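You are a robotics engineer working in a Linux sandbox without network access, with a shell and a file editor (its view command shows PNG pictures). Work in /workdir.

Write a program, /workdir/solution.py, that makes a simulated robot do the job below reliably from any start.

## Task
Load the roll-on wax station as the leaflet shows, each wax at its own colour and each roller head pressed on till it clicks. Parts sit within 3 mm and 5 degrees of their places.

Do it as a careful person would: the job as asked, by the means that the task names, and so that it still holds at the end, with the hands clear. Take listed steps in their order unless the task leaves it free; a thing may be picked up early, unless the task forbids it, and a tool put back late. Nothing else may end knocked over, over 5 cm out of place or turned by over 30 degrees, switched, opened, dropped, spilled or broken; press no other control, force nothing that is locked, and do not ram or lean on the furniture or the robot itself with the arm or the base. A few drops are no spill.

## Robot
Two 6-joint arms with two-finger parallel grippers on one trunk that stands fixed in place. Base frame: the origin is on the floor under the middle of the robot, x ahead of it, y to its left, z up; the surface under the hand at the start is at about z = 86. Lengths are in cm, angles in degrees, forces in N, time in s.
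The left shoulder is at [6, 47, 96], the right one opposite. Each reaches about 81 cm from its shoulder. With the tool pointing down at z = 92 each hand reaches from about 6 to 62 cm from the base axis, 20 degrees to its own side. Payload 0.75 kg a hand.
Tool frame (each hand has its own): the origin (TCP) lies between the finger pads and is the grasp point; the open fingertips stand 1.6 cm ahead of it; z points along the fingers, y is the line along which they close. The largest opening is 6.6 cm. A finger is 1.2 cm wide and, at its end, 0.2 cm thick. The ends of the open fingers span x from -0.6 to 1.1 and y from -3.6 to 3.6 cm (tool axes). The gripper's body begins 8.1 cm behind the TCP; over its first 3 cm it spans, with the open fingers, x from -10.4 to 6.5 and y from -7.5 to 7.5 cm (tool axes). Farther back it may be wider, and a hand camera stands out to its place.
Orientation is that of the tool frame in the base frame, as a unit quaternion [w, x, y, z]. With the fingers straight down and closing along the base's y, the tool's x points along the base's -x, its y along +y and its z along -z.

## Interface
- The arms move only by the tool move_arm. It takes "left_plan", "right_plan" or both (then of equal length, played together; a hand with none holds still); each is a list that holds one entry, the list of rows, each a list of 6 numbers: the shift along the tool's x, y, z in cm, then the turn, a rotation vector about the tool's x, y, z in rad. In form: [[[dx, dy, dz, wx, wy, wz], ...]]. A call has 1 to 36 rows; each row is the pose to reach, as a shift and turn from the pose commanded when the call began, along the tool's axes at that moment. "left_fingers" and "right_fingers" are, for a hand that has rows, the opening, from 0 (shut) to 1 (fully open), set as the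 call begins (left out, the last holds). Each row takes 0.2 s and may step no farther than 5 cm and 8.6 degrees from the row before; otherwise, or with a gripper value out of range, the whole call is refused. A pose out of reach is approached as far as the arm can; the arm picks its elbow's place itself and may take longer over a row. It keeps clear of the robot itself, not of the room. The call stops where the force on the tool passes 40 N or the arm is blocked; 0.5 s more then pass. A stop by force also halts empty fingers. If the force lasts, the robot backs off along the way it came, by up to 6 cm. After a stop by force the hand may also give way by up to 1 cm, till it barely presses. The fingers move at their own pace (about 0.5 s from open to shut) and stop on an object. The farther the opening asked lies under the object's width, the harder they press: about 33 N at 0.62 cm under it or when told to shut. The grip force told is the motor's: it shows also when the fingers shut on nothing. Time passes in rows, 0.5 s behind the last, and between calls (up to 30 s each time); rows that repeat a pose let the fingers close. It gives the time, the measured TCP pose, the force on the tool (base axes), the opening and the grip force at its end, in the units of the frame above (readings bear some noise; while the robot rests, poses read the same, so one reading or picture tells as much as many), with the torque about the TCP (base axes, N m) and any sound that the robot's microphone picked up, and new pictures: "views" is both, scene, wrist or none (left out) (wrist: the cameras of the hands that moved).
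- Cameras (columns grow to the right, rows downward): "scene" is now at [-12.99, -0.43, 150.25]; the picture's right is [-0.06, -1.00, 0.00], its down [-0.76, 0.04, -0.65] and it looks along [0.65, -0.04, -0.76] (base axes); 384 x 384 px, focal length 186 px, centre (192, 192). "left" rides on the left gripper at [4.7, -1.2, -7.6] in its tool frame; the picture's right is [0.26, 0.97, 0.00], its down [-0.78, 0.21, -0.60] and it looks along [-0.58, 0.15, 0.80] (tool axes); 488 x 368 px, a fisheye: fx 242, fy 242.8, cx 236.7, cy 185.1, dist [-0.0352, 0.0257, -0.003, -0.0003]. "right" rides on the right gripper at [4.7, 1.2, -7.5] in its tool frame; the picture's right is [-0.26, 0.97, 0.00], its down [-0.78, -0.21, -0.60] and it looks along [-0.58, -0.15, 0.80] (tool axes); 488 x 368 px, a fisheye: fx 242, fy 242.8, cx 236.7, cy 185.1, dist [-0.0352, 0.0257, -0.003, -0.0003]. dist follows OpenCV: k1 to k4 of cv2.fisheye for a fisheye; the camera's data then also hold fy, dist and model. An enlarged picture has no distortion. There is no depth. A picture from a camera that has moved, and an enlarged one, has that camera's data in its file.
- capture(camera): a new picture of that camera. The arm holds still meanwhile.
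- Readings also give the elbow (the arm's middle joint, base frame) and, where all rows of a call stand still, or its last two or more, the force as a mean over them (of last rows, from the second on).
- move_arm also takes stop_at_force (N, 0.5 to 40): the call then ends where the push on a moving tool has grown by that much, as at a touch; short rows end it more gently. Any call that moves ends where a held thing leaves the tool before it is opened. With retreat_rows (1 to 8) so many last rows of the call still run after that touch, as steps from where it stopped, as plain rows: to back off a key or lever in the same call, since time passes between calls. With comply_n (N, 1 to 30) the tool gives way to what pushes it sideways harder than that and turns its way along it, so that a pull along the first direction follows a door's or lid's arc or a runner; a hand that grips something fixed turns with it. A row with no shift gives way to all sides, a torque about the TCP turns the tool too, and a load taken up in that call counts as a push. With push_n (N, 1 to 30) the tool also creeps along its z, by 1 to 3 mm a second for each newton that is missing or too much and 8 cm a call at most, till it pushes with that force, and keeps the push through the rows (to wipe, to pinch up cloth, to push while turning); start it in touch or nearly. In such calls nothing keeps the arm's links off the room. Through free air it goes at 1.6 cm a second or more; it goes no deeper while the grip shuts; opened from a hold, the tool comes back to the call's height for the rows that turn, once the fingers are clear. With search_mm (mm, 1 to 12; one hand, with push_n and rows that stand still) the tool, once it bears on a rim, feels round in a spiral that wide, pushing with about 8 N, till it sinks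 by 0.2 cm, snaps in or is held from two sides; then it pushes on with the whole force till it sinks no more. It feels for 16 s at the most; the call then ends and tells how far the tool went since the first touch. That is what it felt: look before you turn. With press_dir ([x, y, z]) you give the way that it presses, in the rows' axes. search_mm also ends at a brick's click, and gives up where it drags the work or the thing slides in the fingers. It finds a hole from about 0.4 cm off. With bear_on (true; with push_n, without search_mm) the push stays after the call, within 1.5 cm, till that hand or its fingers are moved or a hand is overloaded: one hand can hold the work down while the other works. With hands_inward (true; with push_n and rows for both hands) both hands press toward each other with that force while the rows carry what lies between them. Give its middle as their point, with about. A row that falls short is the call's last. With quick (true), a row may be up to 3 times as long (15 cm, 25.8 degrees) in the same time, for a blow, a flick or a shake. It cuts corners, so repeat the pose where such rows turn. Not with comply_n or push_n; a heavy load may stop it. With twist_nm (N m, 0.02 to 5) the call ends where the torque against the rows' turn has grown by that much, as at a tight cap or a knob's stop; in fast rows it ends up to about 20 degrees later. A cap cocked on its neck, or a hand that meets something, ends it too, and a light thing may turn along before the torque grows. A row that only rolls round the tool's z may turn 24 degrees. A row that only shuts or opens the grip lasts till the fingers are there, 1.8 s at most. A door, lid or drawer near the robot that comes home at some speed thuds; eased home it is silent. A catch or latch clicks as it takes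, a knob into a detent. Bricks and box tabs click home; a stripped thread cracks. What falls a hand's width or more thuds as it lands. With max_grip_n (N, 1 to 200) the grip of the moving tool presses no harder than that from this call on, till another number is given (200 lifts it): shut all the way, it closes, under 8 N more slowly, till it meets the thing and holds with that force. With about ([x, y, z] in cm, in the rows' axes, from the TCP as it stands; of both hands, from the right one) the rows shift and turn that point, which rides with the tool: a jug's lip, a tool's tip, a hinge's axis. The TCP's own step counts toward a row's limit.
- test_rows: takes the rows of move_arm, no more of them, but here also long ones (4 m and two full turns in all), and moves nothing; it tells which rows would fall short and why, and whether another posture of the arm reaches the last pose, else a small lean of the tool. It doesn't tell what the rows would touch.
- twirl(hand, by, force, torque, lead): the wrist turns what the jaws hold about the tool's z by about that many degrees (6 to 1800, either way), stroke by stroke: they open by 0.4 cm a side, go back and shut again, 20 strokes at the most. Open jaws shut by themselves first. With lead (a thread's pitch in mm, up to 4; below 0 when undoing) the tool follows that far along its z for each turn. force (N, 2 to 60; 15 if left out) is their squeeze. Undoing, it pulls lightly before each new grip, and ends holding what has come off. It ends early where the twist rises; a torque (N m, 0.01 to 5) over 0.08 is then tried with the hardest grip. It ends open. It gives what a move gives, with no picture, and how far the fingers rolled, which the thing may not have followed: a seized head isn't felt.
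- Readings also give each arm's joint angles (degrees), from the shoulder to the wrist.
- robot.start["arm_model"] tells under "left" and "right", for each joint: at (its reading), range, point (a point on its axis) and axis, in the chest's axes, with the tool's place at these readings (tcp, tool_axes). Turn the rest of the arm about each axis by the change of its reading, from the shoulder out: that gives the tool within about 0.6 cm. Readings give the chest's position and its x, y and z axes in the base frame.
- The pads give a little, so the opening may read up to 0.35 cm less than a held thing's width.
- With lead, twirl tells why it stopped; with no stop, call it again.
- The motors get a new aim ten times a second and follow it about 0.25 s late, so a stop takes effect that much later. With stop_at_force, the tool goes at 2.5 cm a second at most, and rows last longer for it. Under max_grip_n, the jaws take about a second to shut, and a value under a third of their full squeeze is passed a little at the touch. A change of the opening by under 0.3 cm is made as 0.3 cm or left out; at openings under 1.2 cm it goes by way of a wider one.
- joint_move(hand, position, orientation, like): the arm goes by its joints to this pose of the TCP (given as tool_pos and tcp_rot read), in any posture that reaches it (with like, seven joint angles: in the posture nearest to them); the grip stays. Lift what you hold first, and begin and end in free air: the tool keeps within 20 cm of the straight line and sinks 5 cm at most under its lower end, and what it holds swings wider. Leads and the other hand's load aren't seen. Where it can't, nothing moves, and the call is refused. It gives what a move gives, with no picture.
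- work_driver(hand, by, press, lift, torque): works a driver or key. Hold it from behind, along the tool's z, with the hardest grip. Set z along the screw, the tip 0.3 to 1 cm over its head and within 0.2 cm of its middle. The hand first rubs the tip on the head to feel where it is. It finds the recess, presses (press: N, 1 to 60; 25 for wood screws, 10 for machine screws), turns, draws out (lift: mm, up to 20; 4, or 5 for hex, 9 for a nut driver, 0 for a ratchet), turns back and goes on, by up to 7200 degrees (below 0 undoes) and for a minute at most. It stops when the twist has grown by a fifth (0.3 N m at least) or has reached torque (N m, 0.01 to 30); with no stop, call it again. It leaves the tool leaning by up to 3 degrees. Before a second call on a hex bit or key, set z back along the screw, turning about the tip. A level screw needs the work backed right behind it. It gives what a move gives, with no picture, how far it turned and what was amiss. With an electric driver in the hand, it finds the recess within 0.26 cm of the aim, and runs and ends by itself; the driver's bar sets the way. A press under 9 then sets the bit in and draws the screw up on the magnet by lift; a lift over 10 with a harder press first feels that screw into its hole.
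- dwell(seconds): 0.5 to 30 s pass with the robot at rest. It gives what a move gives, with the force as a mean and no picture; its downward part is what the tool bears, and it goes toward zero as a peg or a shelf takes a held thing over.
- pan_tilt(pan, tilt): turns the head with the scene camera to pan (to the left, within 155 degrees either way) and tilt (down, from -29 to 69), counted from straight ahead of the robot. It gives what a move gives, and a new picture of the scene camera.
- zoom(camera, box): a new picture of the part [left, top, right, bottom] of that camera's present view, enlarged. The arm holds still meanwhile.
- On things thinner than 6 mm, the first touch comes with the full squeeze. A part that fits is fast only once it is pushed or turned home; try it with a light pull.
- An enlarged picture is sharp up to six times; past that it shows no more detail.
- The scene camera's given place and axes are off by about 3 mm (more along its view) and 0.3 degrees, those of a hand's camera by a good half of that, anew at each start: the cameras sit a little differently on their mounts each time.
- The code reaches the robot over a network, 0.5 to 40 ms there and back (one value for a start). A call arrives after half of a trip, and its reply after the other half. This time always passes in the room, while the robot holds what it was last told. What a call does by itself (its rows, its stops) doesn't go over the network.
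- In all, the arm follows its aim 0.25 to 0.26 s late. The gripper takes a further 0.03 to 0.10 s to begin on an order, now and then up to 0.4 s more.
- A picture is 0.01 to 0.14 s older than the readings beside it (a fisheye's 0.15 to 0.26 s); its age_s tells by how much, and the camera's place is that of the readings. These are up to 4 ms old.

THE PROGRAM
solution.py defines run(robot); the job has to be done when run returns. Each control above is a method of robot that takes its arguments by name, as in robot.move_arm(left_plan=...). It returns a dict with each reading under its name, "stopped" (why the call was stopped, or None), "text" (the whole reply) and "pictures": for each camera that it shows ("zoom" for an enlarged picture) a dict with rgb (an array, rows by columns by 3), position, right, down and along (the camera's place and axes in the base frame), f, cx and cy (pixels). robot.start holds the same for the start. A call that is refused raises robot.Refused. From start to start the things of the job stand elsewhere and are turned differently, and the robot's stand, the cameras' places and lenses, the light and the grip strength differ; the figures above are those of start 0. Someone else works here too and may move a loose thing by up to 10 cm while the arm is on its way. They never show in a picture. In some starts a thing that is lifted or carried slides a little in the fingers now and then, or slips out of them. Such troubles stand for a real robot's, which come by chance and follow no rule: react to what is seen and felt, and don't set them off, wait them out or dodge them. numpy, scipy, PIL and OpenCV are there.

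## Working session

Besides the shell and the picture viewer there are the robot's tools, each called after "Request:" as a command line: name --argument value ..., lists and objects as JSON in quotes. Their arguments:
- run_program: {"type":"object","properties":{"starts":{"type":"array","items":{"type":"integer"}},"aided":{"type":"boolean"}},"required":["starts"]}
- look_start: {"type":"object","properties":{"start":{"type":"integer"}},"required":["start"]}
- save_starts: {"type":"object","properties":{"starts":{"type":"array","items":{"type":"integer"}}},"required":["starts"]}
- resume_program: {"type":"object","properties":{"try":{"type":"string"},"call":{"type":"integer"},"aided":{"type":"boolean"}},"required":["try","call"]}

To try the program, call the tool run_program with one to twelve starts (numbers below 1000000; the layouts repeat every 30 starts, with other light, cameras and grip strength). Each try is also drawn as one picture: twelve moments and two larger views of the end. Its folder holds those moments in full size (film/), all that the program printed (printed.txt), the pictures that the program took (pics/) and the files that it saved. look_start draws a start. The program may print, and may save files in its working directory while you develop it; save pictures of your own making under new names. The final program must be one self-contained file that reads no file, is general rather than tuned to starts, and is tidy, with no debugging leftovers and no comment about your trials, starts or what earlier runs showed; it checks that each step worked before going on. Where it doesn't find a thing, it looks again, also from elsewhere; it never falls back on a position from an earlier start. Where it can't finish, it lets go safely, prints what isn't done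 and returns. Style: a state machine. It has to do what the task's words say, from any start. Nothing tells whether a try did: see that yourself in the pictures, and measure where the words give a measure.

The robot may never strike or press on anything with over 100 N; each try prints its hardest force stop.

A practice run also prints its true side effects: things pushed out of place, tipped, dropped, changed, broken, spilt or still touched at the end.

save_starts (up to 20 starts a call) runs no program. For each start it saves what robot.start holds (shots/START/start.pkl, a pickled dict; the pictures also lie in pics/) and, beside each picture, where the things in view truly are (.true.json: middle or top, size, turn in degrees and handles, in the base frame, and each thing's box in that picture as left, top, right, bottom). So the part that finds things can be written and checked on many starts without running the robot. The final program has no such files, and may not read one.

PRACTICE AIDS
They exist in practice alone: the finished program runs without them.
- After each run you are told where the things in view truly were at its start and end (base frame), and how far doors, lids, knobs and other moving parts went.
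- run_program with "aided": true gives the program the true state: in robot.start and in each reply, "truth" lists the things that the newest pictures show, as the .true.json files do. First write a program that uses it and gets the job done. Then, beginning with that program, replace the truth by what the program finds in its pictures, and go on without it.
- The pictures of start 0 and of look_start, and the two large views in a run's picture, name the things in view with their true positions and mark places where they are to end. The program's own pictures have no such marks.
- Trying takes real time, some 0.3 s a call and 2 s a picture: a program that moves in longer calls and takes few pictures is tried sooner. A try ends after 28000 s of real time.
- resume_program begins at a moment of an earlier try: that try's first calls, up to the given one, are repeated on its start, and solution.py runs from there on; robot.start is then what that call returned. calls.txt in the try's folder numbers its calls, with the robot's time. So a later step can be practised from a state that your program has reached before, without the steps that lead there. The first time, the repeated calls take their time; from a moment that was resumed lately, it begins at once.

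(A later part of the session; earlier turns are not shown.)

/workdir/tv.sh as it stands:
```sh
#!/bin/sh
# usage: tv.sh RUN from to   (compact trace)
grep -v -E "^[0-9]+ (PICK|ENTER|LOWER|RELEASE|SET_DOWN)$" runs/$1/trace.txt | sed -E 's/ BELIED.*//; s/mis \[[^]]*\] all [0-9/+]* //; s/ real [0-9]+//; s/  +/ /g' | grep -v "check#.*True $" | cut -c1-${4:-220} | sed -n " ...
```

Request:
run_program --starts '[90,93,94,99,101,103,104,105,107,109]'

```text
start 90: the program ran to its end; ended at 1747 s after 1207 calls; force stops 0; side effects: none; picture: runs/021_start90/film.png
truly, at the start (base frame, cm): wax heater dock middle [42.2, 14.7, 87.7], turned -88.0 degrees; cartridge heater middle [48.4, -6.8, 91.3], turned -90.0 degrees; honey wax refill middle [36.0, -27.0, 92.0], turned 43.0 degrees; dust cover middle [36.2, -38.5, 87.7], turned 42.0 degrees; cartridge heater middle [48.4, -16.6, 91.3], turned -90.0 degrees; rose wax refill middle [42.1, -3.2, 92.0], turned 22.0 degrees; dust cover middle [42.5, -36.2, 87.7], turned -90.0 degrees; cartridge heater middle [48.5, -26.4, 91.3], turned -90.0 degrees; azulene wax refill middle [41.9, -16.6, 92.0], turned -90.0 degrees; dust cover middle [48.7, -36.2, 87.7], turned -90.0 degrees; yellow roller head middle [36.2, -14.3, 87.5], turned 47.0 degrees; pink roller head middle [37.2, -21.2, 87.5], turned 30.0 degrees; blue roller head middle [35.8, -6.8, 87.8], turned -90.0 degrees; waxing parts tray middle [42.4, -21.5, 86.4], turned -90.0 degrees; practice pad middle [64.5, -5.0, 87.1], turned -90.0 degrees; open clay mask tub middle [63.0, 17.0, 87.5], turned -90.0 degrees
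truly, at the end (base frame, cm): wax heater dock middle [42.2, 14.7, 87.7], turned -88.0 degrees; cartridge heater middle [43.6, 6.7, 92.3], turned -87.0 degrees; honey wax refill middle [42.8, 22.8, 94.6], turned 92.0 degrees; dust cover middle [42.8, 22.8, 101.2], turned -87.0 degrees; cartridge heater middle [43.2, 14.7, 92.3], turned -87.0 degrees; rose wax refill middle [43.2, 14.7, 94.6], turned 93.0 degrees; dust cover middle [43.3, 14.7, 101.1], turned 93.0 degrees; cartridge heater middle [42.8, 22.7, 92.3], turned 92.0 degrees; azulene wax refill middle [43.5, 6.7, 94.6], turned 94.0 degrees; dust cover middle [43.6, 6.7, 101.2], turned -86.0 degrees; yellow roller head middle [42.8, 22.8, 100.8], turned -87.0 degrees; pink roller head middle [43.2, 14.7, 100.8], turned 93.0 degrees; blue roller head middle [43.5, 6.7, 100.8], turned -86.0 degrees; wax station leaflet middle [43.5, 57.0, 99.3], turned -84.0 degrees; waxing parts tray middle [42.5, -21.4, 86.4], turned -90.0 degrees
truly, parts that move: palettes drawer slides from 0 (shut) to 308 (open) mm: 0 at the start, 0 to 0 on the way, 0 at the end; sachets drawer slides from 0 (shut) to 308 (open) mm: 0 at the start, 0 to 0 on the way, 0 at the end; bench scale tare button slides from 0 (shut) to 2 (open) mm: -0 at the start, -0 to -0 on the way, -0 at the end; lash cases drawer slides from 0 (shut) to 308 (open) mm: 0 at the start, 0 to 0 on the way, 0 at the end; ampoules drawer slides from 0 (shut) to 308 (open) mm: 0 at the start, 0 to 0 on the way, 0 at the end
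DROP azulene refill [41.1 -10.12 100.48]
ENTER: dropped
DROP azulene refill [47.5 -23.75 94.23]
SET_DOWN: dropped
DROP cover [36.15 -5.12 92.47]
ENTER: dropped
PICK: the cover lies otherwise than it seemed
The wax station is loaded.
real 2390 s, moves 32, troubles 4

start 93: the program ran to its end; ended at 2576 s after 1947 calls; force stops 19, the hardest at 41 N; side effects: none; picture: runs/021_start93/film.png
truly, at the start (base frame, cm): wax heater dock middle [37.3, 30.7, 87.7], turned -96.0 degrees; cartridge heater middle [43.8, 9.3, 91.3], turned -87.0 degrees; honey wax refill middle [38.5, -8.5, 92.0], turned -90.0 degrees; dust cover middle [34.2, -22.1, 87.7], turned -73.0 degrees; cartridge heater middle [44.4, -0.5, 91.3], turned -87.0 degrees; rose wax refill middle [37.0, 4.5, 92.0], turned -5.0 degrees; dust cover middle [39.5, -20.4, 87.7], turned -87.0 degrees; cartridge heater middle [44.9, -10.3, 91.3], turned -87.0 degrees; azulene wax refill middle [37.9, -0.8, 92.0], turned -87.0 degrees; dust cover middle [45.7, -20.0, 87.7], turned -87.0 degrees; yellow roller head middle [30.9, -3.3, 87.5], turned 102.0 degrees; pink roller head middle [33.1, -13.2, 87.5], turned -143.0 degrees; blue roller head middle [31.2, 8.6, 87.8], turned -87.0 degrees; waxing parts tray middle [38.7, -5.7, 86.4], turned -87.0 degrees; practice pad middle [59.5, -11.0, 87.1], turned -90.0 degrees; practice pad middle [59.5, 10.0, 87.1], turned -90.0 degrees
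truly, at the end (base frame, cm): wax heater dock middle [37.4, 30.7, 87.7], turned -97.0 degrees; cartridge heater middle [37.4, 22.6, 92.3], turned -97.0 degrees; honey wax refill middle [39.2, 38.4, 94.6], turned 83.0 degrees; dust cover middle [33.4, -22.0, 87.7], turned -70.0 degrees; cartridge heater middle [38.4, 30.5, 92.3], turned -97.0 degrees; rose wax refill middle [38.4, 30.4, 94.6], turned -97.0 degrees; dust cover middle [37.5, 22.6, 101.1], turned -96.0 degrees; cartridge heater middle [39.3, 38.4, 92.3], turned 83.0 degrees; azulene wax refill middle [37.4, 22.7, 94.6], turned 83.0 degrees; dust cover middle [32.8, 9.1, 87.7], turned -57.0 degrees; yellow roller head middle [39.2, 38.4, 100.8], turned -98.0 degrees; pink roller head middle [38.4, 30.4, 100.8], turned 85.0 degrees; blue roller head middle [37.4, 22.7, 100.8], turned -97.0 degrees; wax station leaflet middle [37.5, 68.8, 99.3], turned -87.0 degrees
truly, parts that move: palettes drawer slides from 0 (shut) to 308 (open) mm: 0 at the start, 0 to 0 on the way, 0 at the end; sachets drawer slides from 0 (shut) to 308 (open) mm: 0 at the start, 0 to 0 on the way, 0 at the end; bench scale tare button slides from 0 (shut) to 2 (open) mm: -0 at the start, -0 to -0 on the way, -0 at the end; lash cases drawer slides from 0 (shut) to 308 (open) mm: 0 at the start, 0 to 0 on the way, 0 at the end
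d: stopped in row 4 (left hand): the force on the tool passed its limit at 40 N (the readings are from after the stop); the commanded pose is now the measured one
ENTER: the left arm stopped: stopped in row 4 (left hand): the force on the tool passed its limit at 40 N (the readings are from after the stop); the commanded pose is now the measured one
ENTER: the left arm stopped: stopped in row 4 (left hand): the force on the tool passed its limit at 40 N (the readings are from after the stop); the commanded pose is now the measured one
ENTER: the left arm stopped: stopped in row 4 (left hand): the force on the tool passed its limit at 40 N (the readings are from after the stop); the commanded pose is now the measured one
ENTER: the left arm stopped: stopped in row 4 (left hand): the force on the tool passed its limit at 40 N (the readings are from after the stop); the commanded pose is now the measured one
ENTER: the left arm stopped: stopped in row 4 (left hand): the force on the tool passed its limit at 40 N (the readings are from after the stop); the commanded pose is now the measured one
ENTER: the left arm stopped: stopped in row 4 (left hand): the force on the tool passed its limit at 40 N (the readings are from after the stop); the commanded pose is now the measured one
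ENTER: the left arm stopped: stopped in row 4 (left hand): the force on the tool passed its limit at 40 N (the readings are from after the stop); the commanded pose is now the measured one
ENTER: the left arm stopped: stopped in row 4 (left hand): the force on the tool passed its limit at 40 N (the readings are from after the stop); the commanded pose is now the measured one
ENTER: the left arm stopped: stopped in row 3 (left hand): the force on the tool passed its limit at 40 N (the readings are from after the stop); the commanded pose is now the measured one
ENTER: the left arm stopped: stopped in row 4 (left hand): the force on the tool passed its limit at 40 N (the readings are from after the stop); the commanded pose is now the measured one
ENTER: the left arm stopped: stopped in row 3 (left hand): the force on the tool passed its limit at 40 N (the readings are from after the stop); the commanded pose is now the measured one
ENTER: the left arm stopped: stopped in row 4 (left hand): the force on the tool passed its limit at 40 N (the readings are from after the stop); the commanded pose is now the measured one
Not done: honey cover, rose cover
real 4024 s, moves 45, troubles 25

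start 94: the program ran to its end; ended at 1319 s after 904 calls; force stops 0; side effects: none; picture: runs/021_start94/film.png
truly, at the start (base frame, cm): wax heater dock middle [32.0, 24.7, 87.7], turned 89.0 degrees; cartridge heater middle [39.0, 1.0, 91.3], turned -91.0 degrees; honey wax refill middle [32.2, -18.4, 92.0], turned -91.0 degrees; dust cover middle [26.3, -28.1, 87.7], turned -91.0 degrees; cartridge heater middle [38.9, -7.3, 91.3], turned 150.0 degrees; rose wax refill middle [32.5, 1.2, 92.0], turned -91.0 degrees; dust cover middle [32.5, -28.2, 87.7], turned -91.0 degrees; cartridge heater middle [38.7, -18.5, 91.3], turned -91.0 degrees; azulene wax refill middle [32.4, -8.6, 92.0], turned -91.0 degrees; dust cover middle [38.7, -28.4, 87.7], turned -91.0 degrees; yellow roller head middle [26.3, -6.3, 87.5], turned 175.0 degrees; pink roller head middle [27.1, -16.2, 87.5], turned 171.0 degrees; blue roller head middle [26.1, 3.3, 87.5], turned 41.0 degrees; waxing parts tray middle [32.8, -13.5, 86.4], turned -91.0 degrees; practice pad middle [54.5, 5.0, 87.1], turned -90.0 degrees; practice pad middle [54.5, -16.0, 87.1], turned -90.0 degrees
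truly, at the end (base frame, cm): wax heater dock middle [32.0, 24.7, 87.7], turned 89.0 degrees; cartridge heater middle [30.8, 16.7, 92.3], turned -91.0 degrees; honey wax refill middle [30.8, 16.6, 94.6], turned -90.0 degrees; dust cover middle [30.8, 16.6, 101.1], turned -91.0 degrees; cartridge heater middle [30.9, 24.7, 92.3], turned 89.0 degrees; rose wax refill middle [30.9, 24.8, 94.6], turned -91.0 degrees; dust cover middle [30.9, 24.8, 101.1], turned -90.0 degrees; cartridge heater middle [31.1, 32.8, 92.3], turned 89.0 degrees; azulene wax refill middle [31.1, 32.8, 94.6], turned 88.0 degrees; dust cover middle [31.1, 32.9, 101.2], turned 89.0 degrees; yellow roller head middle [30.9, 16.6, 100.8], turned 89.0 degrees; pink roller head middle [30.9, 24.8, 100.8], turned 88.0 degrees; blue roller head middle [31.1, 32.8, 100.8], turned -92.0 degrees; wax station leaflet middle [35.0, 61.1, 99.3], turned -96.0 degrees; waxing parts tray middle [32.4, -13.6, 86.4], turned -91.0 degrees; facial sponge middle [52.0, -35.0, 87.2]
truly, parts that move: palettes drawer slides from 0 (shut) to 308 (open) mm: 0 at the start, 0 to 0 on the way, 0 at the end; sachets drawer slides from 0 (shut) to 308 (open) mm: 0 at the start, 0 to 0 on the way, 0 at the end; bench scale tare button slides from 0 (shut) to 2 (open) mm: -0 at the start, -0 to -0 on the way, -0 at the end; lash cases drawer slides from 0 (shut) to 308 (open) mm: 0 at the start, 0 to 0 on the way, 0 at the end; ampoules drawer slides from 0 (shut) to 308 (open) mm: 0 at the start, 0 to 0 on the way, 0 at the end
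DROP honey refill [31.45 -18.6 100.5]
SET_DOWN: dropped
DROP honey refill [40.64 -4.53 95.45]
ENTER: dropped
DROP honey head [27.06 -6.42 94.05]
SET_DOWN: dropped
PICK: something has been moved
The wax station is loaded.
real 1957 s, moves 26, troubles 4

start 99: the program ran to its end; ended at 1436 s after 1001 calls; force stops 0; side effects: none; picture: runs/021_start99/film.png
truly, at the start (base frame, cm): wax heater dock middle [35.8, 24.7, 87.7], turned -99.0 degrees; cartridge heater middle [40.2, 0.3, 91.3], turned -89.0 degrees; honey wax refill middle [34.0, -19.4, 92.0], turned -89.0 degrees; dust cover middle [28.5, -29.3, 87.7], turned -89.0 degrees; cartridge heater middle [38.7, -9.4, 91.3], turned -76.0 degrees; rose wax refill middle [35.0, 0.8, 92.0], turned -117.0 degrees; dust cover middle [34.8, -31.2, 87.7], turned 146.0 degrees; cartridge heater middle [40.5, -19.3, 91.3], turned -89.0 degrees; azulene wax refill middle [33.9, -9.7, 92.0], turned -89.0 degrees; dust cover middle [40.9, -29.1, 87.7], turned -89.0 degrees; yellow roller head middle [28.8, -12.2, 87.5], turned -36.0 degrees; pink roller head middle [28.4, -18.7, 87.5], turned 100.0 degrees; blue roller head middle [27.6, 0.0, 87.8], turned -89.0 degrees; waxing parts tray middle [34.4, -14.5, 86.4], turned -89.0 degrees; practice pad middle [54.5, -16.0, 87.1], turned -90.0 degrees; facial sponge middle [52.0, -35.0, 87.2]
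truly, at the end (base frame, cm): wax heater dock middle [35.8, 24.7, 87.7], turned -99.0 degrees; cartridge heater middle [35.5, 16.6, 92.3], turned -99.0 degrees; honey wax refill middle [38.2, 32.4, 94.6], turned 80.0 degrees; dust cover middle [36.7, 24.4, 101.1], turned -99.0 degrees; cartridge heater middle [36.8, 24.5, 92.3], turned -99.0 degrees; rose wax refill middle [36.7, 24.4, 94.6], turned -99.0 degrees; dust cover middle [38.1, 32.5, 101.1], turned 80.0 degrees; cartridge heater middle [38.1, 32.5, 92.3], turned -99.0 degrees; azulene wax refill middle [35.5, 16.5, 94.6], turned -99.0 degrees; dust cover middle [35.6, 16.5, 101.2], turned -99.0 degrees; yellow roller head middle [38.2, 32.4, 100.8], turned -100.0 degrees; pink roller head middle [36.8, 24.4, 100.8], turned 81.0 degrees; blue roller head middle [35.6, 16.5, 100.8], turned -99.0 degrees; wax station leaflet middle [32.6, 66.3, 99.3], turned -90.0 degrees; waxing parts tray middle [34.5, -14.5, 86.4], turned -89.0 degrees; facial sponge middle [52.0, -35.0, 87.2]
truly, parts that move: palettes drawer slides from 0 (shut) to 308 (open) mm: 0 at the start, 0 to 0 on the way, 0 at the end; bench scale tare button slides from 0 (shut) to 2 (open) mm: -0 at the start, -0 to -0 on the way, -0 at the end; sachets drawer slides from 0 (shut) to 308 (open) mm: 0 at the start, 0 to 0 on the way, 0 at the end; ampoules drawer slides from 0 (shut) to 308 (open) mm: 0 at the start, 0 to 0 on the way, 0 at the end
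DROP azulene refill [35.5 -10.39 99.58]
SET_DOWN: dropped
DROP azulene refill [37.43 -9.77 91.53]
SET_DOWN: dropped
DROP rose head [30.31 -19.6 95.31]
SET_DOWN: dropped
The wax station is loaded.
real 2108 s, moves 28, troubles 3

start 101: the program ran to its end; ended at 941 s after 479 calls; force stops 0; side effects: rw honey is still touched; picture: runs/021_start101/film.png
truly, at the start (base frame, cm): wax heater dock middle [36.0, 21.4, 87.7], turned 69.0 degrees; cartridge heater middle [39.9, -1.4, 91.3], turned -91.0 degrees; honey wax refill middle [26.7, -16.3, 92.0], turned -39.0 degrees; dust cover middle [27.1, -30.6, 87.7], turned -91.0 degrees; cartridge heater middle [39.7, -11.2, 91.3], turned -91.0 degrees; rose wax refill middle [33.4, -1.3, 92.0], turned -91.0 degrees; dust cover middle [33.3, -30.7, 87.7], turned -91.0 degrees; cartridge heater middle [38.3, -23.1, 91.3], turned 89.0 degrees; azulene wax refill middle [33.2, -11.1, 92.0], turned -91.0 degrees; dust cover middle [39.5, -30.8, 87.7], turned -91.0 degrees; yellow roller head middle [28.2, -8.8, 87.5], turned 149.0 degrees; pink roller head middle [28.0, -24.6, 87.5], turned 4.0 degrees; blue roller head middle [27.3, -1.2, 87.8], turned -91.0 degrees; waxing parts tray middle [33.6, -16.0, 86.4], turned -91.0 degrees; practice pad middle [54.5, -21.0, 87.1], turned -90.0 degrees; facial sponge middle [52.0, -40.0, 87.2]
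truly, at the end (base frame, cm): wax heater dock middle [36.0, 21.4, 87.7], turned 69.0 degrees; cartridge heater middle [32.3, 14.2, 92.3], turned -110.0 degrees; honey wax refill middle [17.4, -17.0, 84.4], turned 180.0 degrees; dust cover middle [27.1, -30.6, 87.7], turned -91.0 degrees; cartridge heater middle [35.1, 21.7, 92.3], turned -110.0 degrees; rose wax refill middle [35.1, 21.7, 94.6], turned -110.0 degrees; dust cover middle [33.3, -30.7, 87.7], turned -91.0 degrees; cartridge heater middle [37.9, 29.3, 92.3], turned -111.0 degrees; azulene wax refill middle [37.9, 29.4, 94.6], turned 69.0 degrees; dust cover middle [39.5, -30.8, 87.7], turned -91.0 degrees; yellow roller head middle [28.2, -8.8, 87.5], turned 148.0 degrees; pink roller head middle [28.0, -24.6, 87.5], turned 4.0 degrees; blue roller head middle [27.3, -1.2, 87.8], turned -91.0 degrees; wax station leaflet middle [38.0, 59.4, 99.3], turned -90.0 degrees; waxing parts tray middle [33.6, -16.0, 86.4], turned -91.0 degrees; facial sponge middle [52.0, -40.0, 87.2]
truly, parts that move: palettes drawer slides from 0 (shut) to 308 (open) mm: 0 at the start, 0 to 0 on the way, 0 at the end; sachets drawer slides from 0 (shut) to 308 (open) mm: 0 at the start, 0 to 0 on the way, 0 at the end; bench scale tare button slides from 0 (shut) to 2 (open) mm: -0 at the start, -0 to -0 on the way, -0 at the end
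DROP honey refill [27.09 -14.17 97.6]
ENTER: dropped
ENTER: the left arm stopped: stopped in row 7 (left hand): the held thing left the tool; the commanded pose is now the measured one
DROP honey refill [27.34 -11.13 98.32]
ENTER: dropped
Not done: honey refill, honey head, honey cover, rose head, rose cover, azulene head, azulene cover
real 1652 s, moves 12, troubles 3

start 103: the program ran to its end; ended at 753 s after 442 calls; force stops 0; side effects: rw head2 on the floor; picture: runs/021_start103/film.png
truly, at the start (base frame, cm): wax heater dock middle [43.5, 28.2, 87.7], turned -93.0 degrees; cartridge heater middle [43.6, 7.6, 91.3], turned -87.0 degrees; honey wax refill middle [38.0, -13.7, 92.0], turned -102.0 degrees; dust cover middle [31.1, -23.5, 87.7], turned -85.0 degrees; cartridge heater middle [42.0, -1.1, 91.3], turned -10.0 degrees; rose wax refill middle [37.1, 7.3, 92.0], turned -87.0 degrees; dust cover middle [39.0, -22.1, 87.7], turned -87.0 degrees; cartridge heater middle [44.8, -9.1, 91.3], turned 51.0 degrees; azulene wax refill middle [32.0, 2.4, 92.0], turned 105.0 degrees; dust cover middle [45.2, -21.8, 87.7], turned -87.0 degrees; yellow roller head middle [33.5, -6.1, 87.5], turned 77.0 degrees; pink roller head middle [31.9, -12.6, 87.8], turned -87.0 degrees; blue roller head middle [30.0, 9.7, 87.5], turned -85.0 degrees; waxing parts tray middle [38.3, -7.4, 86.4], turned -87.0 degrees; practice pad middle [59.5, 10.0, 87.1], turned -90.0 degrees; practice pad middle [59.5, -11.0, 87.1], turned -90.0 degrees
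truly, at the end (base frame, cm): wax heater dock middle [43.5, 28.2, 87.7], turned -93.0 degrees; cartridge heater middle [44.2, 20.2, 92.3], turned -93.0 degrees; honey wax refill middle [44.9, 36.2, 94.6], turned -94.0 degrees; dust cover middle [34.3, -23.0, 88.0], turned -82.0 degrees; cartridge heater middle [44.5, 28.1, 92.3], turned -93.0 degrees; rose wax refill middle [44.4, 28.1, 94.6], turned 87.0 degrees; dust cover middle [42.1, -20.8, 88.2], turned -79.0 degrees; cartridge heater middle [45.0, 36.2, 92.3], turned -94.0 degrees; azulene wax refill middle [44.2, 20.2, 94.6], turned 87.0 degrees; dust cover middle [48.0, -19.9, 88.3], turned -83.0 degrees; yellow roller head middle [35.3, -5.6, 89.2], turned 81.0 degrees; pink roller head middle [32.6, -12.6, 88.9], turned -80.0 degrees; blue roller head middle [29.1, 31.2, 1.1], turned -59.0 degrees; wax station leaflet middle [37.7, 70.5, 99.3], turned -88.0 degrees; open clay mask tub middle [58.0, 32.0, 87.5], turned -90.0 degrees; facial sponge middle [57.0, -30.0, 87.2]
truly, parts that move: palettes drawer slides from 0 (shut) to 308 (open) mm: 0 at the start, 0 to 0 on the way, 0 at the end; bench scale tare button slides from 0 (shut) to 2 (open) mm: -0 at the start, -0 to -0 on the way, -0 at the end; sachets drawer slides from 0 (shut) to 308 (open) mm: 0 at the start, 0 to 0 on the way, 0 at the end
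DROP rose refill [38.01 7.94 97.47]
ENTER: dropped
DROP honey refill [38.33 -12.49 97.17]
SET_DOWN: dropped
SET_DOWN: something has been moved
Not done: honey head, honey cover, rose head, rose cover, azulene head, azulene cover
real 1264 s, moves 12, troubles 3

start 104: the program ran to its end; ended at 1201 s after 832 calls; force stops 0; side effects: none; picture: runs/021_start104/film.png
truly, at the start (base frame, cm): wax heater dock middle [35.1, 35.0, 87.7], turned 108.0 degrees; cartridge heater middle [39.4, 11.0, 91.3], turned 43.0 degrees; honey wax refill middle [32.4, -10.4, 92.0], turned -106.0 degrees; dust cover middle [25.9, -18.2, 87.7], turned -3.0 degrees; cartridge heater middle [38.7, 2.1, 91.3], turned -91.0 degrees; rose wax refill middle [32.4, 12.0, 92.0], turned -91.0 degrees; dust cover middle [32.4, -17.4, 87.7], turned -91.0 degrees; cartridge heater middle [38.6, -7.7, 91.3], turned -91.0 degrees; azulene wax refill middle [32.6, 3.4, 92.0], turned 6.0 degrees; dust cover middle [38.5, -15.1, 87.7], turned 148.0 degrees; yellow roller head middle [26.1, 2.3, 87.8], turned -91.0 degrees; pink roller head middle [31.2, -2.5, 87.5], turned 70.0 degrees; blue roller head middle [26.8, 13.9, 87.5], turned 46.0 degrees; waxing parts tray middle [32.6, -2.7, 86.4], turned -91.0 degrees; practice pad middle [54.5, -6.0, 87.1], turned -90.0 degrees; practice pad middle [54.5, 15.0, 87.1], turned -90.0 degrees
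truly, at the end (base frame, cm): wax heater dock middle [35.1, 35.0, 87.7], turned 108.0 degrees; cartridge heater middle [36.6, 27.1, 92.3], turned 108.0 degrees; honey wax refill middle [36.7, 27.1, 94.6], turned 108.0 degrees; dust cover middle [31.6, 42.3, 101.1], turned -71.0 degrees; cartridge heater middle [31.7, 42.4, 92.3], turned 108.0 degrees; rose wax refill middle [34.1, 34.7, 94.6], turned -72.0 degrees; dust cover middle [34.2, 34.8, 101.2], turned -72.0 degrees; cartridge heater middle [34.1, 34.8, 92.3], turned 108.0 degrees; azulene wax refill middle [31.6, 42.4, 94.6], turned 108.0 degrees; dust cover middle [36.7, 27.1, 101.1], turned -71.0 degrees; yellow roller head middle [36.7, 27.1, 100.8], turned 109.0 degrees; pink roller head middle [34.1, 34.7, 100.8], turned 108.0 degrees; blue roller head middle [31.6, 42.4, 100.8], turned 108.0 degrees; open clay mask tub middle [53.0, 37.0, 87.5], turned -90.0 degrees; facial sponge middle [52.0, -25.0, 87.2]; facial sponge middle [55.0, -34.0, 87.2]
truly, parts that move: palettes drawer slides from 0 (shut) to 308 (open) mm: 0 at the start, 0 to 0 on the way, 0 at the end; bench scale tare button slides from 0 (shut) to 2 (open) mm: -0 at the start, -0 to -0 on the way, -0 at the end; sachets drawer slides from 0 (shut) to 308 (open) mm: 0 at the start, 0 to 0 on the way, 0 at the end; lash cases drawer slides from 0 (shut) to 308 (open) mm: 0 at the start, 0 to 0 on the way, 0 at the end; ampoules drawer slides from 0 (shut) to 308 (open) mm: 0 at the start, 0 to 0 on the way, 0 at the end
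DROP honey refill [31.37 -8.52 97.85]
ENTER: dropped
DROP rose refill [32.39 13.52 97.7]
ENTER: dropped
PICK: missed the honey head
DROP honey head [30.58 10.41 95.42]
ENTER: dropped
The wax station is loaded.
real 1863 s, moves 24, troubles 4

start 105: the program ran to its end; ended at 1403 s after 988 calls; force stops 0; side effects: none; picture: runs/021_start105/film.png
truly, at the start (base frame, cm): wax heater dock middle [38.5, 26.4, 87.7], turned -92.0 degrees; cartridge heater middle [42.8, -0.8, 91.3], turned 83.0 degrees; honey wax refill middle [33.1, -18.0, 92.0], turned -94.0 degrees; dust cover middle [26.7, -27.3, 87.7], turned -94.0 degrees; cartridge heater middle [39.8, -11.0, 91.3], turned 178.0 degrees; rose wax refill middle [34.6, 1.6, 92.0], turned -94.0 degrees; dust cover middle [32.9, -27.8, 87.7], turned -94.0 degrees; cartridge heater middle [38.9, -20.4, 91.3], turned 71.0 degrees; azulene wax refill middle [33.9, -8.2, 92.0], turned -94.0 degrees; dust cover middle [39.1, -28.2, 87.7], turned -94.0 degrees; yellow roller head middle [27.8, -7.7, 87.8], turned -94.0 degrees; pink roller head middle [28.5, -14.0, 87.5], turned -128.0 degrees; blue roller head middle [27.9, -2.5, 87.5], turned -18.0 degrees; waxing parts tray middle [34.0, -13.1, 86.4], turned -94.0 degrees; practice pad middle [54.5, -16.0, 87.1], turned -90.0 degrees; practice pad middle [54.5, 5.0, 87.1], turned -90.0 degrees
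truly, at the end (base frame, cm): wax heater dock middle [38.5, 26.4, 87.7], turned -92.0 degrees; cartridge heater middle [39.2, 18.4, 92.3], turned 88.0 degrees; honey wax refill middle [39.9, 34.5, 94.6], turned 88.0 degrees; dust cover middle [39.1, 18.4, 101.1], turned -91.0 degrees; cartridge heater middle [39.6, 26.3, 92.3], turned -92.0 degrees; rose wax refill middle [39.5, 26.3, 94.6], turned -92.0 degrees; dust cover middle [39.6, 26.4, 101.1], turned -92.0 degrees; cartridge heater middle [39.9, 34.4, 92.3], turned 88.0 degrees; azulene wax refill middle [39.1, 18.3, 94.6], turned -92.0 degrees; dust cover middle [39.9, 34.4, 101.1], turned 88.0 degrees; yellow roller head middle [39.9, 34.5, 100.8], turned 88.0 degrees; pink roller head middle [39.6, 26.3, 100.8], turned -93.0 degrees; blue roller head middle [39.1, 18.3, 100.8], turned 88.0 degrees; wax station leaflet middle [32.8, 66.4, 99.3], turned -88.0 degrees; facial sponge middle [52.0, -35.0, 87.2]; waxing parts tray middle [34.0, -13.1, 86.4], turned -94.0 degrees
truly, parts that move: palettes drawer slides from 0 (shut) to 308 (open) mm: 0 at the start, 0 to 0 on the way, 0 at the end; bench scale tare button slides from 0 (shut) to 2 (open) mm: -0 at the start, -0 to -0 on the way, -0 at the end; sachets drawer slides from 0 (shut) to 308 (open) mm: 0 at the start, 0 to 0 on the way, 0 at the end; lash cases drawer slides from 0 (shut) to 308 (open) mm: 0 at the start, 0 to 0 on the way, 0 at the end; ampoules drawer slides from 0 (shut) to 308 (open) mm: 0 at the start, 0 to 0 on the way, 0 at the end
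DROP azulene refill [34.32 -7.29 100.54]
ENTER: dropped
DROP azulene refill [40.75 -.51 93.27]
SET_DOWN: dropped
ENTER: the left arm stopped: stopped in row 7 (left hand): the held thing left the tool; the commanded pose is now the measured one
DROP rose head [28.53 -13.86 95.25]
SET_DOWN: dropped
The wax station is loaded.
real 2087 s, moves 28, troubles 4

start 107: the program ran to its end; ended at 1557 s after 1023 calls; force stops 0; side effects: none; picture: runs/021_start107/film.png
truly, at the start (base frame, cm): wax heater dock middle [39.1, 17.0, 87.7], turned 83.0 degrees; cartridge heater middle [41.1, -4.3, 91.3], turned -89.0 degrees; honey wax refill middle [35.0, -24.0, 92.0], turned -89.0 degrees; dust cover middle [29.4, -33.9, 87.7], turned -89.0 degrees; cartridge heater middle [41.3, -14.1, 91.3], turned -89.0 degrees; rose wax refill middle [27.4, -13.1, 92.0], turned -88.0 degrees; dust cover middle [35.6, -33.8, 87.7], turned -89.0 degrees; cartridge heater middle [41.5, -23.9, 91.3], turned -89.0 degrees; azulene wax refill middle [35.0, -10.7, 92.0], turned 137.0 degrees; dust cover middle [41.8, -33.7, 87.7], turned -89.0 degrees; yellow roller head middle [34.3, -17.2, 87.5], turned 15.0 degrees; pink roller head middle [28.9, -24.1, 87.8], turned -89.0 degrees; blue roller head middle [30.8, -3.7, 87.5], turned -89.0 degrees; waxing parts tray middle [35.4, -19.1, 86.4], turned -89.0 degrees; practice pad middle [54.5, 0.0, 87.1], turned -90.0 degrees; practice pad middle [54.5, -21.0, 87.1], turned -90.0 degrees
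truly, at the end (base frame, cm): wax heater dock middle [39.1, 17.0, 87.7], turned 83.0 degrees; cartridge heater middle [37.2, 9.1, 92.3], turned -97.0 degrees; honey wax refill middle [37.2, 9.1, 94.6], turned 83.0 degrees; dust cover middle [38.0, 17.0, 101.1], turned -96.0 degrees; cartridge heater middle [38.0, 17.1, 92.3], turned -97.0 degrees; rose wax refill middle [38.0, 17.0, 94.6], turned -96.0 degrees; dust cover middle [38.9, 25.0, 101.2], turned 84.0 degrees; cartridge heater middle [39.0, 25.0, 92.3], turned 83.0 degrees; azulene wax refill middle [38.9, 25.0, 94.6], turned -96.0 degrees; dust cover middle [37.2, 9.1, 101.1], turned -97.0 degrees; yellow roller head middle [37.2, 9.1, 100.8], turned 83.0 degrees; pink roller head middle [38.0, 17.0, 100.8], turned -97.0 degrees; blue roller head middle [38.9, 25.0, 100.8], turned -96.0 degrees; wax station leaflet middle [35.0, 56.0, 99.3], turned -99.0 degrees; waxing parts tray middle [35.4, -18.8, 86.4], turned -89.0 degrees; facial sponge middle [52.0, -40.0, 87.2]
truly, parts that move: palettes drawer slides from 0 (shut) to 308 (open) mm: 0 at the start, 0 to 0 on the way, 0 at the end; bench scale tare button slides from 0 (shut) to 2 (open) mm: -0 at the start, -0 to -0 on the way, -0 at the end; sachets drawer slides from 0 (shut) to 308 (open) mm: 0 at the start, 0 to 0 on the way, 0 at the end; ampoules drawer slides from 0 (shut) to 308 (open) mm: 0 at the start, 0 to 0 on the way, 0 at the end
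DROP honey refill [34.28 -2.81 100.92]
ENTER: dropped
DROP honey refill [28.31 -3.49 96.25]
ENTER: dropped
DROP cover [34.34 -33.4 93.72]
SET_DOWN: dropped
The wax station is loaded.
real 2194 s, moves 27, troubles 3

start 109: the program ran to its end; ended at 1056 s after 750 calls; force stops 0; side effects: none; picture: runs/021_start109/film.png
truly, at the start (base frame, cm): wax heater dock middle [32.6, 37.2, 87.7], turned 91.0 degrees; cartridge heater middle [40.7, 11.6, 91.3], turned -96.0 degrees; honey wax refill middle [31.3, -5.8, 92.0], turned -67.0 degrees; dust cover middle [26.0, -16.1, 87.7], turned -91.0 degrees; cartridge heater middle [38.7, 3.2, 91.3], turned -91.0 degrees; rose wax refill middle [32.4, 13.1, 92.0], turned -91.0 degrees; dust cover middle [32.2, -16.3, 87.7], turned -91.0 degrees; cartridge heater middle [38.4, -6.6, 91.3], turned -91.0 degrees; azulene wax refill middle [31.2, 3.2, 92.0], turned -166.0 degrees; dust cover middle [38.4, -16.5, 87.7], turned -91.0 degrees; yellow roller head middle [26.1, 3.5, 87.8], turned -91.0 degrees; pink roller head middle [25.1, -8.9, 87.5], turned -173.0 degrees; blue roller head middle [28.0, 11.2, 87.5], turned 130.0 degrees; waxing parts tray middle [32.6, -1.6, 86.4], turned -91.0 degrees; practice pad middle [54.5, 15.0, 87.1], turned -90.0 degrees; open clay mask tub middle [53.0, 37.0, 87.5], turned -90.0 degrees
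truly, at the end (base frame, cm): wax heater dock middle [32.6, 37.2, 87.7], turned 91.0 degrees; cartridge heater middle [31.7, 29.1, 92.3], turned -89.0 degrees; honey wax refill middle [31.7, 29.1, 94.6], turned -90.0 degrees; dust cover middle [31.7, 29.1, 101.1], turned -90.0 degrees; cartridge heater middle [31.5, 37.1, 92.3], turned -89.0 degrees; rose wax refill middle [31.5, 37.1, 94.6], turned 91.0 degrees; dust cover middle [31.6, 37.0, 101.1], turned -88.0 degrees; cartridge heater middle [31.5, 45.2, 92.3], turned 91.0 degrees; azulene wax refill middle [31.5, 45.2, 94.6], turned -89.0 degrees; dust cover middle [31.5, 45.3, 101.1], turned 91.0 degrees; yellow roller head middle [31.7, 29.1, 100.8], turned -89.0 degrees; pink roller head middle [31.5, 37.1, 100.8], turned 91.0 degrees; blue roller head middle [31.5, 45.2, 100.8], turned -89.0 degrees; open clay mask tub middle [53.0, 37.0, 87.5], turned -90.0 degrees; facial sponge middle [52.0, -25.0, 87.2]; facial sponge middle [55.0, -34.0, 87.2]
truly, parts that move: palettes drawer slides from 0 (shut) to 308 (open) mm: 0 at the start, 0 to 0 on the way, 0 at the end; sachets drawer slides from 0 (shut) to 308 (open) mm: 0 at the start, 0 to 0 on the way, 0 at the end; bench scale tare button slides from 0 (shut) to 2 (open) mm: -0 at the start, -0 to -0 on the way, -0 at the end; lash cases drawer slides from 0 (shut) to 308 (open) mm: 0 at the start, 0 to 0 on the way, 0 at the end
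DROP rose refill [31.57 13.6 99.92]
ENTER: dropped
DROP rose refill [38.23 11.37 96.35]
SET_DOWN: dropped
DROP rose head [25.04 -3.19 92.16]
ENTER: dropped
The wax station is loaded.
real 1684 s, moves 21, troubles 3
```

```bash
cd /workdir; n=$(grep -n "REPLY.*force" runs/021_start93/trace.txt | head -1 | cut -d: -f1); sed -n "$((n-22)),$((n+22))p" runs/021_start93/trace.txt | sed -E 's/ BELIED.*//; s/mis \[[^]]*\] //; s/  +/ /g' | cut -c1-230 | grep -v -E "^[0-9]+ [A-Z_]+$"; echo; ./tv.sh 021_start103 1 400 220 | tail -32
```

```text
1432 look#186 l all 329/684+933/1323 | dock [0 -.02 .1][-.1 -0 .1] 34/47+268/305 | refill [0 -.01 .03][-.3 .1 1] 5/16+16/16 | tool [.02 .04 .05][.1 -.1 -.1] 7/95+11/70 | hold [-.06 .04 .18][-.3 -4.6 -.1] 63/64+71/85
1440 go [.03 -.06 -.27 -.41 -.18 .13] F [2.8 -1.9 4.8] w 2.71
1440 steer [-0 .01 -.56 -.08 .06 -.23] F [-.8 .8 1.8] w 2.71
1441 go [-.01 0 -.73 .08 .02 -.39] F [6.1 -4 4.5] w 2.71
1442 steer [.04 .01 -1.03 -.01 -.16 -.01] F [8.1 -4 3.9] w 2.71
1443 steer [.03 -0 -1.07 -.15 -.05 .55] F [10.1 -5.6 6.9] w 2.71
1443 steer [.02 -.01 -1.08 -.23 -.18 .25] F [8.4 -4.1 7.4] w 2.71
1444 steer [.07 -.07 -1.09 -.26 -.39 .04] F [4.8 -1.9 7.7] w 2.71
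1445 steer [.09 -.06 -1.09 -.18 -.5 -.11] F [6.4 -3.1 10.6] w 2.71
1446 go [.03 -.01 -1.08 -.17 -.18 -.17] F [3.2 -1.1 -.8] w 2.71
1449 look#187 l all 364/726+926/1359 | cover [-.02 -.02 .07][-.4 -.1 .1] 77/77+113/121 | tool [0 .01 0][-.2 -.2 -.3] 48/91+29/82
1449 check#188 True rrefi:1/15 arefi:12/24 rhead:37/134 ahead:15/192
1449 MOVE cover [29.56 .53 87.25] left final [39.37 30.69 99.9] tilt 11 w 2.8 cost 1.8 call 986 real 2311
1457 check#189 True 
1457 look#190 l all 229/340+178/260 | cover [-.13 -.14 3.91][-173.6 -0 -8.9] 104/128+95/126
1474 check#191 True rrefi:1/15 arefi:12/24 rhead:44/134 ahead:26/246 ccove:12/93
1474 look#192 l all 338/722+1177/1509 | dock [-.01 -.01 .09][-.2 -0 -0] 116/145+253/281 | refill [.01 .02 .07][-.3 .3 .3] 6/16+14/15 | tool [.08 .11 .06][.5 0 .2] 2/95+47/57 | hold [-.06 .14 -.89][-.4 5.7 .2] 22/34+59/83
1478 look#193 l all 368/855+1098/1511 | dock [-.05 .05 .04][-.2 .1 .3] 110/163+265/315 | refill [.03 .03 .04][-.3 .2 .7] 5/16+14/15 | tool [.08 .03 .08][-.4 -.1 -.7] 4/95+31/63 | hold [.02 .03 -.04][.2 1.8 .1] 12/24+63/81
1484 REPLY 1010 stopped in row 5 (left hand): the force on the tool passed its limit at 41 N (the readings are from after the stop); the commanded pose is now the measured one {}
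1484 TROUBLE Trouble('the left arm stopped: stopped in row 5 (left hand): the force on the tool passed its limit at 41 N (the readings are from after the stop); the commanded pose is now the measured one')
1493 check#194 True arefi:17/32 hhead:96/141 rhead:129/218 ahead:23/262 ccove:17/37
1501 check#195 True 
1501 look#196 l all 81/254+104/180 | tool [-.03 -.2 .52][.3 .3 2.4] 1/95+0/0 | hold [-.04 .07 .05][-.8 -1.1 .4] 28/48+11/11
1504 go [-.09 .08 .15 .4 .37 -.28] F [-4.7 5.3 .9] w 2.21
1505 steer [.05 -.05 .05 -.27 -.12 .14] F [2 -3.7 3.8] w 2.21
1506 steer [-.05 .09 -.22 .15 .18 .19] F [-4 5.4 1.6] w 2.21
1507 steer [.07 -.08 -.19 -.27 -.13 .15] F [-1.5 .8 5.6] w 2.21
1507 go [-.06 .12 -.23 .24 .4 .31] F [1.9 -2.9 -2.1] w 2.21
1511 look#197 l all 278/389+181/292 | cover [.16 -1.4 1.32][-90 -1.3 -.5] 150/176+80/115
1511 check#198 True 
1511 MOVE cover [34.06 9.82 87.68] left to [35.14 9.49 87.8] tilt 10 w 5.6 cost 13.1 call 1035 real 2412
1528 check#199 True arefi:3/9 hheat:1/3 ahead:0/38
1528 look#200 l all 247/378+438/577 | cover [-.16 .01 .01][.2 1.3 -0] 149/168+153/182 | tool [.06 -.22 -.01][-.3 1 .5] 48/89+4/4
1543 check#201 True hheat:2/3 ccove:16/78
1543 look#202 l all 201/354+260/397 | tool [-.26 .1 .18][-.3 .8 -1.1] 29/95+44/84 | hold [-.03 .05 -.09][-.3 -2.8 .4] 110/118+52/79
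1548 go [-.07 .12 .38 .02 -.09 .18] F [1.2 -1.6 5.3] w 5.51
1548 steer [-.1 .09 0 .25 .26 -.15] F [-3.7 5.7 3.6] w 5.51

668 go [.13 -.12 -6.7 -.27 -.62 -.17] F [0 -.8 5.5] w 2.14
669 go [.12 -.13 -7.53 -.25 -.52 .06] F [-2.7 .8 2.4] w 2.14
670 steer [.07 -.11 -7.76 -.07 -.23 .18] F [-2.4 .3 1.1] w 2.14
670 steer [.08 -.09 -7.87 .02 -.13 .03] F [1.6 -2 4.3] w 2.14
671 steer [.05 -.09 -8.05 .02 -.13 .02] F [1.8 -2.2 5.3] w 2.14
672 steer [.05 -.09 -8.06 .03 -.13 .02] F [-3.3 1.3 5.2] w 2.14
672 steer [.05 -.09 -8.07 .03 -.11 -.14] F [.1 -1.2 10.9] w 2.14
673 go [.02 -.09 -8.04 .03 -.13 .02] F [2.9 -1.3 -4.3] w 2.14
676 look#77 l | refill [.01 .07 .14][.7 .3 0] 55/76+55/58 | tool [-.04 -0 .05][-.1 .4 -.4] 49/92+75/96
676 check#78 True arefi:51/118
676 MOVE azulene head [30.56 9.89 87.46] left to [31.42 7.95 86.4] tilt 50 w 5.0 cost 10.8 call 399
689 check#79 True arefi:50/118
689 look#80 l | head [-.07 -.01 .35][.1 8.2 0] 112/141+0/0 | tool [-.14 .21 -.07][0 .1 .1] 63/88+0/0
712 LOST tray [38.96 -7.53 86.44]
712 LOST honey head [34.14 -6.03 87.59]
712 LOST rose head [30.7 -12.79 87.82]
712 LOST cover [46.1 -21.87 87.63]
712 LOST cover [39.8 -22.19 87.68]
712 LOST cover [31.85 -23.53 87.76]
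712 check#81 False ttray:10/117 hhead:49/247 rhead:14/151 ccove:40/137 ccove:30/137 ccove:9/137
712 TROUBLE Trouble('something has been moved')
712 RECOVER
728 check#82 True arefi:55/103 ahead:1/17
728 SEARCH
730 find#83 ('dock', 'tray') missing ['tray']
730 SEARCH
740 find#84 ('dock', 'tray') missing ['tray']
740 FINISH
744 go [-6.82 40.08 28.59 -51.77 -13.37 142.55] F [-3.7 -.7 -9.4] w 4.99
745 steer [-6.81 40.08 28.62 -51.92 -13.41 142.51] F [-.8 1.7 1.7] w 4.99
746 REPLY 438 None {'heard': 'thud'}
746 LOST azulene head [23.71 47.95 116.1]
```

```bash
cd /workdir; ls; ls dev; wc -l dev/[a-h]_*.py; cat mkd.sh mk.sh; ls runs | tail -30
```

```text
__pycache__
dev
layouts.py
mk.sh
mkd.sh
mo.py
pics
runs
shots
solution.py
start0
stats.py
tools.py
tv.sh
v
P.pkl
a_geom.py
b_parts.py
base0.py
c_vision.py
d_kin.py
dbg.py
dbg2.py
drop.py
e_arm.py
ed.py
exp_common.py
f_plan.py
g_scene.py
grip0.py
h_job.py
old
p1.py
p2.py
rp.py
t1.py
t10.py
t11.py
t12.py
t13.py
t14.py
t2.py
t3.pkl
t3.py
t4.pkl
t4.py
t5.py
t6.py
t7.py
t8.py
t9.py
u1.py
u2.py
u3.py
u4.py
w1.py
w2.py
w3.py
w4.py
w5.py
w6.py
w7.py
w8.py
w9.py
x1.py
x2.py
x3.py
x4.py
y1.py
y2.py
y3.py
y4.py
y5.py
y6.py
  187 dev/a_geom.py
   77 dev/b_parts.py
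  263 dev/c_vision.py
   63 dev/d_kin.py
  204 dev/e_arm.py
  269 dev/f_plan.py
  421 dev/g_scene.py
  319 dev/h_job.py
 1803 total
#!/bin/sh
cd /workdir; ./mk.sh a_geom.py b_parts.py c_vision.py d_kin.py e_arm.py f_plan.py g_scene.py h_job.py dbg.py dbg2.py "$@"
#!/bin/sh
# usage: mk.sh files...   (concatenates dev pieces into solution.py)
cd /workdir/dev; cat "$@" | grep -v '^from tools import' > ../solution.py; python3 -m py_compile ../solution.py
019_start64
019_start66
019_start67
019_start69
019_start73
019_start74
019_start75
019_start79
020_start100
020_start102
020_start106
020_start108
020_start49
020_start75
020_start91
020_start92
020_start95
020_start96
020_start97
020_start98
021_start101
021_start103
021_start104
021_start105
021_start107
021_start109
021_start90
021_start93
021_start94
021_start99
```

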